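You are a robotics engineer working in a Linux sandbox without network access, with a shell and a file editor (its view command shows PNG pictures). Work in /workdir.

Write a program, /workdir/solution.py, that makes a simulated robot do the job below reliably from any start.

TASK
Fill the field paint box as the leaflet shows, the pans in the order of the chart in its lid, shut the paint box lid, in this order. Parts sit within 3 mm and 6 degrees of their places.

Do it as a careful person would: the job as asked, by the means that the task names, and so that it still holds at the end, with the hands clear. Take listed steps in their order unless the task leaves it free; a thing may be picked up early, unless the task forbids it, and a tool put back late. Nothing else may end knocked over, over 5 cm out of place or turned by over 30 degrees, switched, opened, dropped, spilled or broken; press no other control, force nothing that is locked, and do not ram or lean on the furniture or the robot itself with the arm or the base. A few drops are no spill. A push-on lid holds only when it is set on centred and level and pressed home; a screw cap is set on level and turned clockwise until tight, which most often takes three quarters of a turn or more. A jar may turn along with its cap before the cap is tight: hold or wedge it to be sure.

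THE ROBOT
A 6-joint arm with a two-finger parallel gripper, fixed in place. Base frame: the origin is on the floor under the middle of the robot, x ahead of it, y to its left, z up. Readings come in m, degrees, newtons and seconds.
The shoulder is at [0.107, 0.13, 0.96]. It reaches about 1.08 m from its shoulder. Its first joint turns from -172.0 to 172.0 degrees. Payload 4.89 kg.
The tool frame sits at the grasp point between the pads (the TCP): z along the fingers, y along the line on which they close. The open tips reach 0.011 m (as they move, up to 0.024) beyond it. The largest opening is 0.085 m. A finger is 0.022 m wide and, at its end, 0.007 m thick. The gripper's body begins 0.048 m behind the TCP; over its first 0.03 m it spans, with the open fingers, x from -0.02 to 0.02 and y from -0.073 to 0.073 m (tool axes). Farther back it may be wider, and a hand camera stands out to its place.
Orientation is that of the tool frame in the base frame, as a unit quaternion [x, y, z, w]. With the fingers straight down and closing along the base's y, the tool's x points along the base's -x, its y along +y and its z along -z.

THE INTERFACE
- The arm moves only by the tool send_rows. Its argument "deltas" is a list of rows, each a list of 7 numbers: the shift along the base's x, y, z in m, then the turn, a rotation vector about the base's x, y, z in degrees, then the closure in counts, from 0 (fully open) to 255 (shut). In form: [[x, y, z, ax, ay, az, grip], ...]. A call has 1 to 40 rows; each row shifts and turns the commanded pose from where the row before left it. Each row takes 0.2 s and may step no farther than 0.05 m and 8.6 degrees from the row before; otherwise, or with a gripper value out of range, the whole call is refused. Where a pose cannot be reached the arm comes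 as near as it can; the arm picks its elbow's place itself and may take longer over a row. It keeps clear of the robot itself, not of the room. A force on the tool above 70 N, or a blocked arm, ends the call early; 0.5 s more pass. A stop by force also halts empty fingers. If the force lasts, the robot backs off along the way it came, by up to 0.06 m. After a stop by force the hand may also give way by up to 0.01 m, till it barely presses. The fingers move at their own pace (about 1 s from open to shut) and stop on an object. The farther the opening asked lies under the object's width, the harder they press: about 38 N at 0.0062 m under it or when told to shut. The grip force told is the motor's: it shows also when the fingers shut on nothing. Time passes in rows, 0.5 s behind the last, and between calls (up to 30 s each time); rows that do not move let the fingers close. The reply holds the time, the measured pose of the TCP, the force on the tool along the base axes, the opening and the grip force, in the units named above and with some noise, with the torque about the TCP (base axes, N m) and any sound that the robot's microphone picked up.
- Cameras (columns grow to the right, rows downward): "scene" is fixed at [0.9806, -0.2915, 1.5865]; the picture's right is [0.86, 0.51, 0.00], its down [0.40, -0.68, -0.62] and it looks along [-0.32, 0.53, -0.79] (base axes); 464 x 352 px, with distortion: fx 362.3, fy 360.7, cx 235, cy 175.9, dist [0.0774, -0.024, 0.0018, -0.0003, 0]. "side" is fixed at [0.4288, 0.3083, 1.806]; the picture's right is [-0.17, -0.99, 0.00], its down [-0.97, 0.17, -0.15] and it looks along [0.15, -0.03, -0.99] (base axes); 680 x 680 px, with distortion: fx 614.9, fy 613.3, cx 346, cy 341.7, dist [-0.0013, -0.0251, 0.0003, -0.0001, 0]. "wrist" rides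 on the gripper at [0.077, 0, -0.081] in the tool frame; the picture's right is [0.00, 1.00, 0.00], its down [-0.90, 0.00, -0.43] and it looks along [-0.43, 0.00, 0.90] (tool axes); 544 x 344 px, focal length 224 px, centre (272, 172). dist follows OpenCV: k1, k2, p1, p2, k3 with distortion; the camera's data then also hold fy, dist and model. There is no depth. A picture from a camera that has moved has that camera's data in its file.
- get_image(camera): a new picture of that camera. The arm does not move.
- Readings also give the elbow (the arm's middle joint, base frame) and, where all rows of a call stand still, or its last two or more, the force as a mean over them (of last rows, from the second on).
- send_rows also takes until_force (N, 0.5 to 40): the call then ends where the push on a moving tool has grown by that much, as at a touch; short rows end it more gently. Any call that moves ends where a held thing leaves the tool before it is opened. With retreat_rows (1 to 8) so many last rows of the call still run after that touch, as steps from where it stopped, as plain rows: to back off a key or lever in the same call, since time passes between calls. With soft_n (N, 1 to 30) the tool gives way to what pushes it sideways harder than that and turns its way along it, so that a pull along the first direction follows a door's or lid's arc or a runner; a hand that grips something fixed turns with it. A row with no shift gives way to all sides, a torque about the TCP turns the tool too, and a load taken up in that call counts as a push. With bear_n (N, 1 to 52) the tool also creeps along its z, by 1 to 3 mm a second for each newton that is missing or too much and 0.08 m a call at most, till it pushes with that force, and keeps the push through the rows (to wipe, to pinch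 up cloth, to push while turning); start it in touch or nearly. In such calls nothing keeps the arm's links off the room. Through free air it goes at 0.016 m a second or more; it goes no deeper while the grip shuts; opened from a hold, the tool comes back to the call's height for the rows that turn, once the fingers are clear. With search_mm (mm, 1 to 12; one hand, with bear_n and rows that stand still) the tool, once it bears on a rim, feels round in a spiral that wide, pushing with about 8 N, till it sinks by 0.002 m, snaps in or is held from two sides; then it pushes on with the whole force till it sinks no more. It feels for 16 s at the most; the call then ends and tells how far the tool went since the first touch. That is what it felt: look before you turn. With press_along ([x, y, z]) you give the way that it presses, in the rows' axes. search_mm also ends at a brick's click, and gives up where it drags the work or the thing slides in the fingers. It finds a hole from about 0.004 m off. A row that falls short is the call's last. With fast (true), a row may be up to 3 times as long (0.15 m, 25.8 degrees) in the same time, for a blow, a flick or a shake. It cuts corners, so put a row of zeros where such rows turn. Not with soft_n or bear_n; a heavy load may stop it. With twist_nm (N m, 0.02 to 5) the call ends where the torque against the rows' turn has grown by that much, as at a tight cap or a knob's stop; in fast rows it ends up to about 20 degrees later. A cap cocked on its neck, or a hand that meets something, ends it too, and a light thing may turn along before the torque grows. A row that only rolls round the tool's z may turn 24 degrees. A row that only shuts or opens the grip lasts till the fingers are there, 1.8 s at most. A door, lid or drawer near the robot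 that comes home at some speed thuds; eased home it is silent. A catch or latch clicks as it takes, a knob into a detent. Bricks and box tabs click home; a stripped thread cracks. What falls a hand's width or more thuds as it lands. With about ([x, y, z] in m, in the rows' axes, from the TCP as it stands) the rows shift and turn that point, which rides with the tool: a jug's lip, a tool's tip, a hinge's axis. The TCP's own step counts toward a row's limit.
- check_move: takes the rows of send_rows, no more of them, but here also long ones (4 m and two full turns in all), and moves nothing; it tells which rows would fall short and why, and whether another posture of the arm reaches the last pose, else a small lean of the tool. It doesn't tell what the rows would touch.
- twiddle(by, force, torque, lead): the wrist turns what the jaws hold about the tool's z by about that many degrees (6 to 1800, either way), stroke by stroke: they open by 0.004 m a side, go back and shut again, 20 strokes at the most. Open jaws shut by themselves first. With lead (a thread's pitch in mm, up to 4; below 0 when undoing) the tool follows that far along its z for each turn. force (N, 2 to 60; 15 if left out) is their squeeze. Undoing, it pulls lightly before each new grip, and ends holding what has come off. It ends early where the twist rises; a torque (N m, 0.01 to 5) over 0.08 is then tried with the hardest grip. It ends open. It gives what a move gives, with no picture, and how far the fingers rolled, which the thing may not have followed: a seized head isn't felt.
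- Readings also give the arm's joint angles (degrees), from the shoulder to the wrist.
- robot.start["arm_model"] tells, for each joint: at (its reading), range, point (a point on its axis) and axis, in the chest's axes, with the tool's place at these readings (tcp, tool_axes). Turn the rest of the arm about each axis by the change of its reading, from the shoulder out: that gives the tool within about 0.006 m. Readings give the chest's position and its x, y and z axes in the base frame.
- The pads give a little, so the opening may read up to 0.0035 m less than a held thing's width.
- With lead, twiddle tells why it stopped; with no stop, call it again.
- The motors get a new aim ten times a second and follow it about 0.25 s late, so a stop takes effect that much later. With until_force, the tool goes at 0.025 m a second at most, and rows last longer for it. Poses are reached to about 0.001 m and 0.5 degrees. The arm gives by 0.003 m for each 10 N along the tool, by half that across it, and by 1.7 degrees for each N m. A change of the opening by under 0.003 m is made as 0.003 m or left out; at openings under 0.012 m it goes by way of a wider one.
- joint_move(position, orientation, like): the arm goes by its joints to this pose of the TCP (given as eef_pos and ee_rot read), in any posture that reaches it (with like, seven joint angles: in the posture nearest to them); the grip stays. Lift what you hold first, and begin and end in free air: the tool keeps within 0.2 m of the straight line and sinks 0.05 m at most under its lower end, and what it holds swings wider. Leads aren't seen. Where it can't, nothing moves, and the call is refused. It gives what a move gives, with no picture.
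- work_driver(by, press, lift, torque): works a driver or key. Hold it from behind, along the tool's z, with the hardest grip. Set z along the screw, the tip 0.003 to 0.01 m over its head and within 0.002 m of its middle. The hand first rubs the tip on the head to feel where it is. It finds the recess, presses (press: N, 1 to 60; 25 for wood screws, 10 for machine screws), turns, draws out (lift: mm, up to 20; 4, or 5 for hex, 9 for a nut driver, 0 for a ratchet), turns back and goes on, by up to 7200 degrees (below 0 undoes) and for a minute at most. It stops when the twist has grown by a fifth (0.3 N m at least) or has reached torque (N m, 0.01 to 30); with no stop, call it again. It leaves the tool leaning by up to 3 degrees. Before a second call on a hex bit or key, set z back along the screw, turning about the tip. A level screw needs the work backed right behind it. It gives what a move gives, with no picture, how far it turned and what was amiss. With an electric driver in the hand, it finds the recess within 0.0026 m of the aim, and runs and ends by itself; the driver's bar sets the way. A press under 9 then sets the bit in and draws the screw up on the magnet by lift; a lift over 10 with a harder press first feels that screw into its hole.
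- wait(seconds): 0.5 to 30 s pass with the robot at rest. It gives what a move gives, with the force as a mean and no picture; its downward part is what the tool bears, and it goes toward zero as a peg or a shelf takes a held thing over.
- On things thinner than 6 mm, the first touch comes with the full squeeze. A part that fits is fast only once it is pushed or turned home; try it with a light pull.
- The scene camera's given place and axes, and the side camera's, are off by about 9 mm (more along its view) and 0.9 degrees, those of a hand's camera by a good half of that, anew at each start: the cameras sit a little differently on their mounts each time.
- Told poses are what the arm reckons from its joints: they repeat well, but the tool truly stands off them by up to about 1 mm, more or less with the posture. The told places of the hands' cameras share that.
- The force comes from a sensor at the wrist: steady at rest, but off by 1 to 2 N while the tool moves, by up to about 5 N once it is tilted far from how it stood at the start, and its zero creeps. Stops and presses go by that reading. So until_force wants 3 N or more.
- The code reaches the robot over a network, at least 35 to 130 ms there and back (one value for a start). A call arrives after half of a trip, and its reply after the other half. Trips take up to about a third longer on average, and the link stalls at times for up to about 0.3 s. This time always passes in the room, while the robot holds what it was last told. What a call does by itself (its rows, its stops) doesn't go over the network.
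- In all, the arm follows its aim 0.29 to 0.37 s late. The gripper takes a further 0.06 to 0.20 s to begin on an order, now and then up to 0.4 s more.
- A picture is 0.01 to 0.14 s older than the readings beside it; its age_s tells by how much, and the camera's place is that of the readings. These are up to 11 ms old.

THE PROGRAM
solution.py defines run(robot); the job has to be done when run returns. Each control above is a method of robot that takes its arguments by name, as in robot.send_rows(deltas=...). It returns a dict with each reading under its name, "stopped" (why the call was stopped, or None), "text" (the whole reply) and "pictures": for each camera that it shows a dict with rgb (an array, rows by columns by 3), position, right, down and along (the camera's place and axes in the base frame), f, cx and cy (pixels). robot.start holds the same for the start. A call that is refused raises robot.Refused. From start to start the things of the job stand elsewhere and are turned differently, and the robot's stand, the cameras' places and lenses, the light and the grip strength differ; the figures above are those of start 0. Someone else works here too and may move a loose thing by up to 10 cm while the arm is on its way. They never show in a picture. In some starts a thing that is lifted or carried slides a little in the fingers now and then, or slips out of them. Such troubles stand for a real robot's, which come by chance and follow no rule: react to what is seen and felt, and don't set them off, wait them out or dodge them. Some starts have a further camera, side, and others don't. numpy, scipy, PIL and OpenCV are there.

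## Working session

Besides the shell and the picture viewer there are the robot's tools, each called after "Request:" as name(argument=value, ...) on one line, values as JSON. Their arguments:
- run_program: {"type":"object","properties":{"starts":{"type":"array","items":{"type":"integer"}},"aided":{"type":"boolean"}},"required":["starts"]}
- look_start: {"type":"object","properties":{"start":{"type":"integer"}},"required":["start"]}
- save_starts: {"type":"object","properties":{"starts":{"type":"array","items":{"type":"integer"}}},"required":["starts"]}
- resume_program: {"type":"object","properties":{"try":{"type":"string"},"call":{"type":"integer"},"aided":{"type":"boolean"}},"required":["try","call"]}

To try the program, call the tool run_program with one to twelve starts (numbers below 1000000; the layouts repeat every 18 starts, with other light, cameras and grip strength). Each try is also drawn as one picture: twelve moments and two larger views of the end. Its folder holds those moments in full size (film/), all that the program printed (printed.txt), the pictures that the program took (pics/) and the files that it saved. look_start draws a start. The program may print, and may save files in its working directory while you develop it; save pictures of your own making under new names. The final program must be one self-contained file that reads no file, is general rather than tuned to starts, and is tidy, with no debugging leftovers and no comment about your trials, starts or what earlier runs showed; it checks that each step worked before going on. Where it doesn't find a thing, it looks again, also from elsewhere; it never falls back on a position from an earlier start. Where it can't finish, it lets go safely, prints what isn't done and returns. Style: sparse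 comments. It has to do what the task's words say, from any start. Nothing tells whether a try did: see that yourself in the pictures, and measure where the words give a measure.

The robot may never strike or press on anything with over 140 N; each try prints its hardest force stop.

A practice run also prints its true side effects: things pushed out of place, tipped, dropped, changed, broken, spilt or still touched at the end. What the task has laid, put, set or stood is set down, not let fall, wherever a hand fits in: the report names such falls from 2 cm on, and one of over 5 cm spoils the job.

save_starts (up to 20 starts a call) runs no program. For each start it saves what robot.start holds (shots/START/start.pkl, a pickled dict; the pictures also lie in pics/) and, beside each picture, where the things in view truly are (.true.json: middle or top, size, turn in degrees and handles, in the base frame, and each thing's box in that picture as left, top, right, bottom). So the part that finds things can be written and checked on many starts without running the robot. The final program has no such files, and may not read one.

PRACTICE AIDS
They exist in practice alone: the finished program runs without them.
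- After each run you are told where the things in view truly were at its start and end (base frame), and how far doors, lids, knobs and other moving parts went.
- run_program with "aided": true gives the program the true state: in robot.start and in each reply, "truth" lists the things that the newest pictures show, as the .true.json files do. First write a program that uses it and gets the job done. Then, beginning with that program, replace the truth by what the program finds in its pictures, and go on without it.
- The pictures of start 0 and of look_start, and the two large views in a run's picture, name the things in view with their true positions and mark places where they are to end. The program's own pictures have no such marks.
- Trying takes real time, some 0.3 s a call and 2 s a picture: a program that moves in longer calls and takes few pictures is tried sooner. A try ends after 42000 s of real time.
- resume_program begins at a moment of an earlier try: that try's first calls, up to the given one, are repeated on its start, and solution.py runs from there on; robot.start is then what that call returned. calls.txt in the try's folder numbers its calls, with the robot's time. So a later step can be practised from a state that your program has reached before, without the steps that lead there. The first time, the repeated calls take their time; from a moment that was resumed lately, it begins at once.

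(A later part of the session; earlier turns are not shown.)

View /workdir/v/a.png

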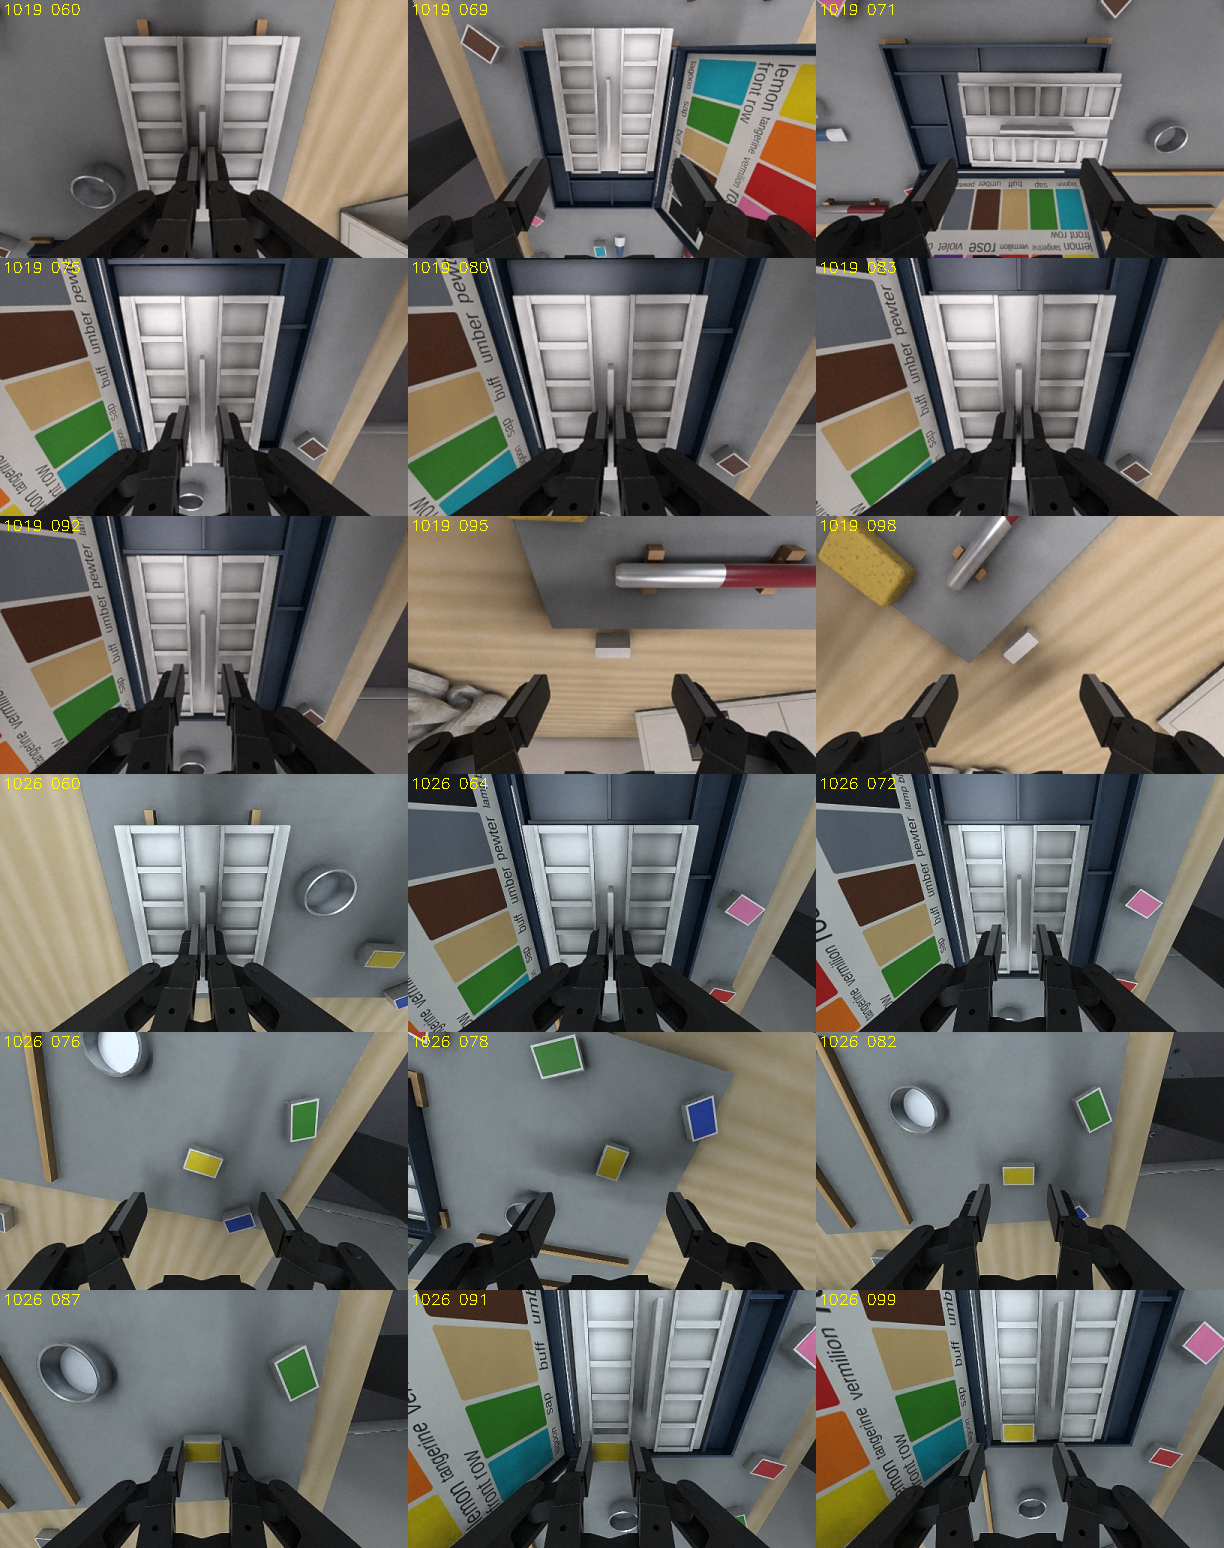

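```bash
cd /workdir; ls; wc -l src/*.py
```

```text
ba.py
build.sh
cal0.py
cal1.py
dev.py
devsrc
ed.py
final_candidate1.py
final_candidate2.py
final_candidate3.py
geo.py
he0.npy
lastviews.py
lib0.py
mk_scenes.py
offs.py
pics
rep.py
runs
scenes.pkl
sheet.py
shots
sim.py
solution.py
src
start0
t1.py
t_a.py
t_b2.py
t_block.py
t_col.py
t_course.py
t_find.py
t_fit.py
t_ground.py
t_hard.py
t_map.py
t_mc.py
t_mc2.py
t_mc3.py
t_mc4.py
t_moves.py
t_plan.py
t_rod.py
t_round.py
t_slide.py
t_sp.py
tomo.py
tr.py
v
verdict.py
   196 src/p1_base.py
   148 src/p2_parts.py
   170 src/p3_vision.py
   190 src/p4_find.py
   425 src/p4_things.py
   174 src/p5_arm.py
   178 src/p6_plan.py
   244 src/p7_bench.py
   398 src/p8_hand.py
   213 src/p9_job.py
  2336 total
```

```bash
cd /workdir; cat src/p9_job.py
```

```text
# ---------------------------------------------------------------- the job

STEPS = [(Holder, None), *[(Pan, k) for k in range(len(CELLS))], *[(kind, None) for kind in (Cup, Sponge, Brush, Tube)]]
CENTRED, NEAR_ENOUGH, TOLERANCE, STRAIGHT_ENOUGH = 1.4, 2.4, 3.0, 5.0
FORK, LAST_ANGLE, FIRM_PRESS, HARDEST_PRESS, CLEAR_HEIGHT = 34.0, 5.7, 12.0, 48.0, 150.0


def name_of(kind, colour):
    return kind.name if colour is None else f"{kind.name} {colour + 1}"


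class Job:
    def __init__(self, robot):
        self.arm = Arm(robot)
        self.bench = Bench(self.arm)
        self.hand, self.shut, self.placings = Hand(self.bench), False, collections.Counter()

    def sits_well(self, thing):
        """The cup and the sponge have wide bays, so more is asked of them at first."""
        distance, angle = thing.misfit(self.bench.seat(thing))
        allowed = CENTRED + 0.3 * self.placings[type(thing)] if type(thing) in (Cup, Sponge) else NEAR_ENOUGH
        return thing.fit > thing.sure - 0.2 and distance < min(allowed, NEAR_ENOUGH) and angle < STRAIGHT_ENOUGH

    def gauge(self, thing, view):
        bench, thing.stowed = self.bench, True
        bench.track(view)
        thing.gauge(view, bench.screens(), bench.seat(thing))
        thing.stowed = self.sits_well(thing)
        log("verify", thing.fit, thing.at - bench.seat(thing)[:3, 3], thing.misfit(bench.seat(thing)))

    def view_down(self, target, distance):
        view = self.bench.look_at(target, distance, lambda d: 200 * abs(d[1]) + 100 * abs(d[0]))
        if view is None:
            raise Trouble("there is no view of the box")
        return view

    def centre(self, rod):
        """Measure a rod in its bay, and nudge it until it lies in the middle."""
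        for nudges_left in range(7, -1, -1):
            self.gauge(rod, self.view_down(self.bench.seat(rod)[:3, 3], 150))
            seat = self.bench.seat(rod)
            rod.stowed = rod.fit > rod.sure and rod.in_bay(seat)
            if not rod.stowed or not nudges_left or rod.misfit(seat)[0] < CENTRED + 0.07 * (7 - nudges_left):
                break
            self.hand.nudge(rod, seat)

    def neighbours(self, thing):
        """The loose things that may be in the fingers' way, nearest first."""
        gaps = {t: clearance(np.eye(4)[None], thing.blocks(), t.blocks(), 60)[0]
                for t in self.bench.things if t is not thing and not t.stowed}
        return sorted((t for t in gaps if gaps[t] < 35), key=gaps.get)

    def advance(self, thing, views):
        """One transfer that brings the thing to its seat, or nearer to that."""
        hand, named = self.hand, type(thing) is not Pan or thing.colour is not None
        if isinstance(thing, Rod) and thing.in_bay(self.bench.seat(thing)):
            return self.centre(thing)
        thing.stowed = named and self.sits_well(thing)
        if thing.stowed:
            return
        transfer = named and hand.to_seat(thing)
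        for other in () if transfer else [thing, *self.neighbours(thing)]:
            transfer = hand.to_stage(other)
            if transfer:
                thing = other
                break
        if not transfer:
            return hand.drag(thing)
        log("plan", thing.name, thing.colour, lean(transfer.pick.T), transfer.grip.width, transfer.pick.opening, transfer.stage is not None and transfer.stage[:3, 3])
        hand.take(thing, transfer, views)
        hand.put(thing, transfer.grip, transfer.stage)
        self.placings[type(thing)] += transfer.stage is None
        if transfer.stage is None and isinstance(thing, Rod):
            self.centre(thing)
        elif transfer.stage is None:
            self.arm.grip(min(self.arm.gap + 20, 55))
            self.gauge(thing, self.arm.look())

    def stow(self, kind, colour):
        troubles = collections.Counter()
        for _ in range(16):
            try:
                thing, views = self.bench.locate(kind, colour)
                self.advance(thing, views)
                if thing.stowed:
                    return
            except Trouble as trouble:
                self.hand.recover()
                troubles[str(trouble)] += 1
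                if troubles[str(trouble)] == (1 if isinstance(trouble, NotFound) else 5):
                    break
        log("TROUBLE gave up")
        print(f"The {name_of(kind, colour)} is not stowed:", "; ".join(troubles) or "it does not sit in its place")

    def fork_pose(self, angle, yaw):
        """The open fingers astride the lid's free edge."""
        edge_middle = apply(self.bench.box @ lid_pose(angle), (0, 19 - 2 * BOX_Y, LID_DEPTH / 2))
        return (shift(*edge_middle) @ attitude(self.bench.box) @ turn(X, np.clip(80 - angle, 0, 40))
                @ tool_pose((0, 0, 0), yaw) @ shift(z=-tip_reach(FORK)))

    def lower_lid(self):
        """Push the lid over its dead point, and let it down on the front finger."""
        arm, bench = self.arm, self.bench
        ways = [[self.fork_pose(a, yaw) for a in np.linspace(bench.lid_angle, LAST_ANGLE, 40)] for yaw in (0, 180)]
        way = min(ways, key=lambda w: abs(arm.solve(w)[2]).max())
        if not bench.plan.travel(shift(z=40) @ way[0], FORK):
            raise Trouble("there is no way to the lid")
        if arm.move(way[0], stride=5, until_force=TOUCH) and arm.send(way, until_force=10):
            arm.move(shift(y=-16) @ way[-1], stride=2)
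            arm.move(shift(y=-26, z=45) @ way[-1])
        else:
            arm.move(arm.aimed @ shift(z=-50), stride=5)

    def lid_is_open(self):
        """Whether the chart still shows where it did."""
        lid = self.bench.lid
        view = self.bench.look_at(apply(lid, SWATCHES.mean(0) - 40 * Z), 220, lambda d: 2 * between(d, 1.5 * Z - Y))
        if view is None:
            raise Trouble("there is no view of the lid")
        found = align(lambda x: [inv(view.pose) @ lid @ twist(x)], [(view, LID)], (3, 3, 3, 1, 1, 1))[1]
        log("lid open", share(found, 40))
        return share(found, 40) > 0.45

    def press_lid(self):
        """Press on the lid's front until its catch has clicked and it sinks no more; feel that it stays down."""
        arm, clicked, height, self.bench.lid_angle = self.arm, False, HOVER, 0.0
        front = (0, 12 - BOX_Y, BOX_TOP + LID_DEPTH + tip_reach(0))
        tops = [self.bench.box @ tool_pose(front, yaw) for yaw in (0, 180)]
        top = min(tops, key=lambda T: abs(arm.solve(T)[2][0]))
        if not self.bench.plan.travel(shift(z=30) @ top, 0):
            raise Trouble("there is no way to the lid")
        for push in arm.creep(top, 11, 1.0, 18):
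            clicked |= "click" in arm.heard
            before, height = height, arm.pose[2, 3] - top[2, 3]
            log("press", 0, height, push, arm.heard)
            if height < -3 or push > (FIRM_PRESS if clicked and before - height < 0.5 else HARDEST_PRESS):
                break
        arm.move(shift(z=9) @ top, stride=4)
        touched = any(push > 2.5 for push in arm.creep(top, 9, 1.0, 5))
        self.shut = touched and abs(arm.pose[2, 3] - top[2, 3]) < 2.5
        log("feel", touched, arm.pose[2, 3] - top[2, 3], arm.force)
        arm.move(shift(z=CLEAR_HEIGHT) @ top)

    def shut_lid(self):
        is_open = True
        for _ in range(3):
            if is_open:
                self.lower_lid()
                is_open = self.lid_is_open()
            if not is_open:
                self.press_lid()
            if self.shut:
                return

    def still_stowed(self, thing, views):
        seat = self.bench.seat(thing)
        for view in sorted(views, key=lambda v: norm(v.eye - thing.at)):
            other = copy.copy(thing)
            other.gauge(view, self.bench.screens(), seat)
            log("final", thing.name, thing.colour, other.fit, other.at - seat[:3, 3], other.misfit(seat))
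            if other.fit > thing.sure - 0.2:
                thing.T = other.T
                return thing.misfit(seat)[0] < NEAR_ENOUGH
        return False

    def check_box(self):
        """Look over all that has been stowed, and more closely where that leaves a doubt."""
        bench = self.bench
        views = [self.view_down((x, -15, 10), 170) for x in (-45, 55)]
        for view in views:
            bench.track(view)
        for thing in bench.things:
            if thing.stowed and type(thing) is not Holder and not self.still_stowed(thing, views):
                self.gauge(thing, self.view_down(thing.at, 140))
        log("box", bench.box[:3, 3], rotvec(bench.box))

    def steps_left(self):
        things = [self.bench.get(*step) for step in STEPS]
        return [step for step, thing in zip(STEPS, things) if not (thing and thing.stowed)]

    def fill(self):
        for step in self.steps_left():
            self.stow(*step)
            if STEPS[0] in self.steps_left():
                raise Trouble("the holder is not in the box")

    def work(self):
        self.bench.take_stock()
        log("stock", len(self.bench.things), self.bench.leaflet.T[:3, 3])
        self.fill()
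        self.check_box()
        self.fill()
        if not self.steps_left():
            self.shut_lid()

    def report(self):
        undone = [name_of(*step) for step in self.steps_left()]
        undone += [f"centring the {t.name}" for t in self.bench.things
                   if t.stowed and t.misfit(self.bench.seat(t))[0] > TOLERANCE]
        undone += ["shutting the lid"] * (not self.shut)
        print(f"Not done: {', '.join(undone)}." if undone else "The box is filled and shut.")


def run(robot):
    job = Job(robot)
    try:
        job.work()
    except Exception as trouble:
        print("Stopped:", trouble)
        job.hand.recover()
    job.report()
```

```bash
cd /workdir; cat src/p7_bench.py; cat build.sh; ls devsrc; cat devsrc/exp5.py | head -40
```

```text
# ---------------------------------------------------------------- the work place

MAT_THICK, LEAFLET_LEAN = 11.0, 31.0
HIGH, USUAL_HEIGHT = 1100.0, 760.0
SURVEY = [(0, -90), (-200, -40), (-340, -60), (-310, 150), (-70, 200), (70, 200), (310, 150), (340, -60), (200, -40)]
BEHIND_LID = [(-80, 150), (0, 130), (80, 150)]
SEARCH = [(0, 0), (-170, -120), (-400, -120), (-400, 60), (-380, 230), (-200, 220), (-190, 60), (190, 60), (200, 220),
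          (380, 230), (400, 60), (400, -120), (170, -120), (0, -150)]


def leaflet_block(T, xs):
    return Block.span(xs, (0, 40), (0, 310)).moved(T @ shift(z=-MAT_THICK) @ turn(X, -LEAFLET_LEAN))


class Bench:
    """What is known of the work place, and the looking that keeps it up to date."""

    def __init__(self, arm):
        self.arm, self.plan = arm, Planner(arm, self.obstacles)
        self.box, self.lid_angle, self.chart = np.eye(4), LID_OPEN, None
        self.things, self.last_seen, self.falls, self.puzzling_views = [], {}, [], []
        # Until they have been seen, the mat and the leaflet are taken to be larger and nearer.
        self.mat = Block.span((-500, 500), (-250, 250), (-MAT_THICK, 0))
        self.leaflet = leaflet_block(shift(y=255), (-350, 350))
        self.fixtures = [Block.span((sx * (BOX_X - 20), sx * (BOX_X + 7)), (sy * BOX_Y, sy * (BOX_Y + 7)), (0, 9))
                         for sx in (-1, 1) for sy in (-1, 1)]
        self.fixtures += [Block.span((sx * BOX_X, sx * (BOX_X + 7)), (sy * (BOX_Y - 20), sy * BOX_Y), (0, 9))
                          for sx in (-1, 1) for sy in (-1, 1)]

    @property
    def lid(self):
        return self.box @ lid_pose(self.lid_angle)

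    def screens(self):
        return [*moved(LID.blocks, self.lid), self.leaflet]

    def obstacles(self, skip=()):
        blocks = [Block.span((-900, 900), (-900, 900), (-200, -MAT_THICK)), self.mat, *self.fixtures, *self.screens()]
        blocks += moved(BOX.blocks, self.box)
        return blocks + [b for t in self.things if t not in skip and not t.held for b in t.blocks()]

    def levels(self, point):
        """The heights of what a thing there may be lying on."""
        if max(abs(point[:2]) - (BOX_X, BOX_Y)) < 0:
            plate = [BOX_FLOOR + PLATE] * bool(point[0] < SIDE_DIVIDER and point[1] > FRONT_DIVIDER)
            return [BOX_FLOOR, *plate, BOX_FLOOR + CELL_TOP, BOX_TOP]
        beyond = max(abs(point[:2] - self.mat.T[:2, 3]) - self.mat.half[:2])
        return [0.0] * bool(beyond < 18) + [-MAT_THICK] * bool(beyond > -10)

    def get(self, kind, colour=None):
        return next((t for t in self.things if type(t) is kind and t.colour == colour), None)

    def seat(self, thing):
        """Where the thing belongs."""
        if type(thing) is Pan:
            return self.get(Holder).T @ shift(*CELLS[thing.colour], PLATE + thing.rise)
        return self.box @ thing.place

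    def track(self, view, slack=(3, 3, 0.7, 0.05, 0.05, 2)):
        """Bring the poses of the box and of the holder in it up to date."""
        holder, camera = self.get(Holder), inv(view.pose)
        hiding = [b.grown(2.0 * (t is not holder)) for t in self.things if t.stowed or t.held for b in t.blocks()]
        for start in (self.box, np.eye(4)):
            items = [(view, BOX, moved(hiding, inv(start))), (view, LID, moved(hiding, inv(self.lid)))]
            x, found = align(lambda x: [camera @ start @ twist(x) @ T for T in (np.eye(4), lid_pose(self.lid_angle))],
                             items, slack)
            log("track box", x, share(found[:1]), share(found[1:]), [len(f) for f in found])
            if share(found, 40) > 0.5:
                self.box = start @ twist(x)
                break
        if holder and holder.stowed:
            hiding = [b.grown(2.0) for t in self.things if t is not holder and (t.stowed or t.held) for b in t.blocks()]
            start = holder.T
            items = [(view, HOLDER, moved(hiding + moved(BOX.blocks, self.box), inv(start)))]
            x, found = align(lambda x: [camera @ start @ twist(x)], items, slack, (3, 2, 2))
            log("track holder", x, share(found), len(found[0]))
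            if share(found, 40) > 0.5:
                holder.T = start @ twist(x)

    def look_at(self, target, distance, wish):
        """A view of the target, or None. wish rates the directions to the camera, lower being better."""
        target = np.array(target, float)
        opening = 45.0 if abs(target[0]) < 150 and target[1] > BOX_Y else WIDEST
        for pose in itertools.islice(self.plan.viewpoints(target, distance, opening, self.screens(), wish), 6):
            if self.plan.travel(pose, opening):
                return self.arm.look()
        return None

    def survey(self, targets, distance, wish=lambda d: 0.8 * between(d, Z)):
        views = [self.look_at((x, y, 0), distance, wish) for x, y in targets]
        return [v for v in views if v is not None]

    def find_box(self):
        """Look from high up, first to where the scene camera points."""
        arm = self.arm
        scene = told_pose(arm.robot.start["pictures"]["scene"])
        aim = scene[:3, 3] + scene[:3, 2] * (USUAL_HEIGHT - scene[2, 3]) / scene[2, 2] - arm.kinematics.shoulder
        for aside, farther in itertools.product((0, 15, -15, 40, -40, 70, -70), (20, 150, -120)):
            yaw = bearing(aim) + aside
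            out = np.clip(norm(aim[:2]) + farther, 350, 800) * turn(Z, yaw)[:2, 0]
            arm.move(shift(z=max(0, HIGH - arm.aimed[2, 3])) @ arm.aimed,
                     tool_pose((*arm.kinematics.shoulder[:2] + out, HIGH), yaw))
            view = arm.look()
            box = spot_box(view)
            if box is not None:
                arm.rig.work = box
                return view
        raise Trouble("the paint box was not found")

    def measure_box(self):
        arm, views = self.arm, [self.find_box()]
        for yaw, pitch, distance in ((90, 25, 250), (45, 10, 270), (5, -8, 270), (90, -15, 270), (135, 10, 270),
                                     (175, -8, 270), (90, 5, 230)):
            T = tool_pose((0, 0, 0), yaw, pitch)
            camera = T @ arm.rig.mount
            T = shift(*np.array([0, 70, 50]) - distance * camera[:3, 2] - camera[:3, 3]) @ T
            if self.plan.travel(self.plan.within_reach(T), WIDEST):
                views.append(arm.look())
        self.lid_angle = calibrate(arm.rig, views)
        self.chart = read_chart(views, self.lid)
        return views

    def measure_ground(self, views):
        """The mat and the leaflet are where the wood of the table ends."""
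        def wood(z):
            tops = [v.from_above(z, moved(LID.blocks, self.lid))["yellow"] for v in views]
            return np.fmax.reduce([np.where(t > 145, np.nan, t) for t in tops])

        xs, ys, top = GRID[0, :, 0], GRID[:, 0, 1], wood(0)
        sides = []
        for ticks, band in ((xs, top[abs(ys) < 110]), (ys, top[:, abs(abs(xs) - 220) < 70].T)):
            bare = ndimage.uniform_filter1d(np.float32((band > 114).sum(0) > 0.6 * np.isfinite(band).sum(0)), 5) > 0.5
            sides.append([min(ticks[bare & (s * ticks > 100)], key=abs, default=s * 500) for s in (-1, 1)])
        self.mat = Block.span(*sides, (-MAT_THICK, 0))

        paper = ndimage.binary_opening((wood(-MAT_THICK) < 114) & (ys > sides[1][1] + 15)[:, None], np.ones((25, 9)))
        columns = np.flatnonzero(paper.any(0) & (abs(xs) < 400))
        if len(columns) > 150:
            foot = np.column_stack([xs[columns], ys[paper[:, columns].argmax(0)]])
            lines = [flat(*a, 0, bearing(b - a)) for a, b in zip(foot[::8], foot[100::8])]
            offsets = [apply(inv(T), np.pad(foot, ((0, 0), (0, 1)))) for T in lines]
            T, offset = max(zip(lines, offsets), key=lambda line: (abs(line[1][:, 1]) < 4).sum())
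            along = offset[abs(offset[:, 1]) < 4, 0]
            self.leaflet = leaflet_block(T @ shift(y=-4), (min(along.min(), along.max() - 420) - 10,
                                                           max(along.max(), along.min() + 420) + 10))

    def take_stock(self):
        views = self.measure_box()[:1] + self.survey(SURVEY, 280)
        self.measure_ground(views)
        self.observe(views[1:])
        for thing in self.things:
            T = flat(*thing.at[:2], 0, bearing(thing.T[:3, 0]))
            if type(thing) is Holder:
                self.fixtures.append(Block.span((-90, 90), (-48, 48), (0, max(1, thing.at[2] - 0.5))).moved(T))
            if type(thing) is Brush:
                self.fixtures += [Block.span((s * 29, s * 39), (-13, 13), (0, 13)).moved(T) for s in (-1, 1)]

    def plausible(self, thing):
        """Rules out look-alikes: the box's bays, the holder's cells, and what lies far from the mat."""
        holder = self.get(Holder)
        if type(thing) is Pan and thing.in_box and thing.upper_face:
            if all(norm((thing.at - fall)[:2]) > 80 for fall in self.falls):
                return False
        if holder and holder.stowed and type(thing) in (Pan, Cup):
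            ray = thing.at - thing.eye
            behind = apply(inv(holder.T), thing.at + ray * (holder.at[2] + CELL_TOP - thing.at[2]) / ray[2])
            if max(abs(behind[:2]) - HOLDER_HALF) < 0:
                return thing.seen > 1 and thing.fit > 0.8 and thing.lowest > holder.at[2] + PLATE - 2
        return self.mat.distance(thing.at) < 140 and apply(inv(self.leaflet.T), thing.at)[1] < 0

    def gone(self, thing, views):
        """Whether views that take in its place fail to show it."""
        screens = self.screens()
        views = [v for v in views if norm(v.eye - thing.at) < 330
                 and v.sees(thing.at + 1.1 * thing.half.max() * RING, screens).all()]
        return bool(views) and copy.copy(thing).refine(views, screens).fit < thing.sure - 0.2

    def observe(self, views, hints=()):
        """Bring the list of loose things up to date with these views."""
        screens = self.screens()
        for kind in KINDS:
            own = [t for t in self.things if type(t) is kind]
            stowed = [t for t in own if t.stowed]
            if stowed and kind is not Pan:
                continue
            masked = [b for t in self.things if type(t) not in (kind, Pan) and not (t.stowed and type(t) is Holder)
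                      for b in t.blocks()]
            found = find(kind, views, screens, self.levels, masked, stowed, hints, self.plausible)
            for thing in found if kind is Pan else ():
                if thing.tone is not None:
                    misfit = norm(self.chart - thing.tone, axis=1)
                    thing.colour = int(misfit.argmin()) if misfit.min() < 0.8 else -1
            kept = [t for t in own if not t.stowed and all(norm(t.at - f.at) > 16 for f in found)
                    and not self.gone(t, views)]
            things = list(stowed)
            for thing in sorted(found + kept, key=lambda t: -t.merit - 0.1 * (t in found and t.seen > 1)):
                unnamed = kind is Pan and thing.colour is None
                if thing.colour != -1 and (unnamed or all(t.colour != thing.colour for t in things)):
                    things.append(thing)
                    self.last_seen[kind, thing.colour] = thing.at
            spare = [t for t in things if kind is Pan and t.colour is None]
            spare = spare[len(CELLS) - len(things) + len(spare):]
            self.things = [t for t in self.things if type(t) is not kind] + [t for t in things if t not in spare]

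    def candidate(self, kind, colour):
        """The thing asked for, or else a pan whose paint does not show."""
        unnamed = [t for t in self.things if type(t) is kind and t.colour is None]
        return self.get(kind, colour) or max(unnamed, key=lambda t: t.merit, default=None)

    def inspect(self, thing):
        """Two close views from different sides. Gives the thing, if it is still there, and the views."""
        distance = max(150, 2.4 * thing.half.max())
        views, self.puzzling_views = self.puzzling_views, []
        for _ in range(2):
            earlier = [unit(v.eye - thing.at) for v in views]
            views += filter(None, [self.look_at(thing.at, distance, lambda d: thing.view_cost(d, earlier))])
        self.things.remove(thing)
        self.observe(views, [thing])
        near = [t for t in self.things if type(t) is type(thing) and not t.stowed and norm(t.at - thing.at) < 30]
        return min(near, key=lambda t: norm(t.at - thing.at), default=None), views

    def locate(self, kind, colour):
        """The candidate and close views of it. If it is missing, it is looked for ever more widely."""
        def aslant(direction):
            return abs(between(direction, Z) - 30)

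        rounds = [([], 0)]
        if (kind, colour) in self.last_seen:
            x, y, _ = self.last_seen[kind, colour]
            rounds += [([(x, y), (x + 70, y), (x - 70, y)], 230)]
        rounds += [(BEHIND_LID, 200, aslant)] + [(SURVEY[i:i + 3], 260) for i in range(0, len(SURVEY), 3)]
        rounds += [(SEARCH[i:i + 2], 200, aslant) for i in range(0, len(SEARCH), 2)]
        for sweep in rounds:
            self.observe(self.survey(*sweep))
            for _ in range(5):
                thing = self.candidate(kind, colour)
                if thing:
                    thing, views = self.inspect(thing)
                    log("==", kind.name, colour, thing and (thing.colour, thing.at, thing.fit, thing.seen, thing.level, between(thing.T[:3, 2], Z)))
                if thing and thing.colour in (colour, None):
                    return thing, views
        raise NotFound("it was not found")
#!/bin/bash
# build.sh            -> final solution.py (log lines stripped)
# build.sh dev [main] -> with recorder (and another run())
cd /workdir
if [ "$1" = dev ]; then shift; cat src/p*.py > solution.py; for m in "$@"; do cat devsrc/$m.py >> solution.py; done; cat devsrc/rec.py >> solution.py
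else cat src/p*.py | grep -vE '^\s*log\(' > solution.py; fi
python -c "import ast;ast.parse(open('solution.py').read())"; wc -l solution.py
collect.py
dragtest.py
exp2.py
exp3.py
exp4.py
exp5.py
lid1.py
rec.py
rods.py


# ---- dev experiment: ways of closing on the sponge
def _work(self):
    arm, bench, hand = self.arm, self.bench, self.hand
    bench.take_stock()
    thing, views = bench.locate(Sponge, None)
    transfer = hand.to_stage(thing)
    for _ in range(4):
        try:
            hand.take(thing, transfer, views)
            hand.put(thing, transfer.grip, transfer.stage)
            break
        except Trouble:
            hand.recover()
            thing, views = bench.locate(Sponge, None)
            transfer = hand.to_stage(thing)
    ways = {"direct": [32], "touch": [45, 32], "steps": [44, 40, 36, 32], "light": [36], "hard": [44, 27]}
    for k in range(6):
        thing, views = bench.locate(Sponge, None)
        pick = hand.to_seat(thing).pick
        hand.plan.travel(shift(z=30) @ pick.T, 60)
        arm.settle(shift(z=15) @ pick.T, 0.7)
        arm.move(pick.T, stride=3, until_force=TOUCH)
        for name in list(ways)[k % 5:] + list(ways)[:k % 5]:
            out = []
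            for opening in ways[name]:
                arm.grip(opening)
            for _ in range(4):
                out.append(f"{arm.gap:.1f}/{arm.squeeze:.1f}{'!' if arm.stopped else ''}")
                arm.move(arm.aimed, rest=1)
            log("EXP", name, " ".join(out))
            arm.grip(48)
            arm.grip(60)
        arm.move(shift(z=30) @ pick.T, stride=8)


Job.work = _work
```

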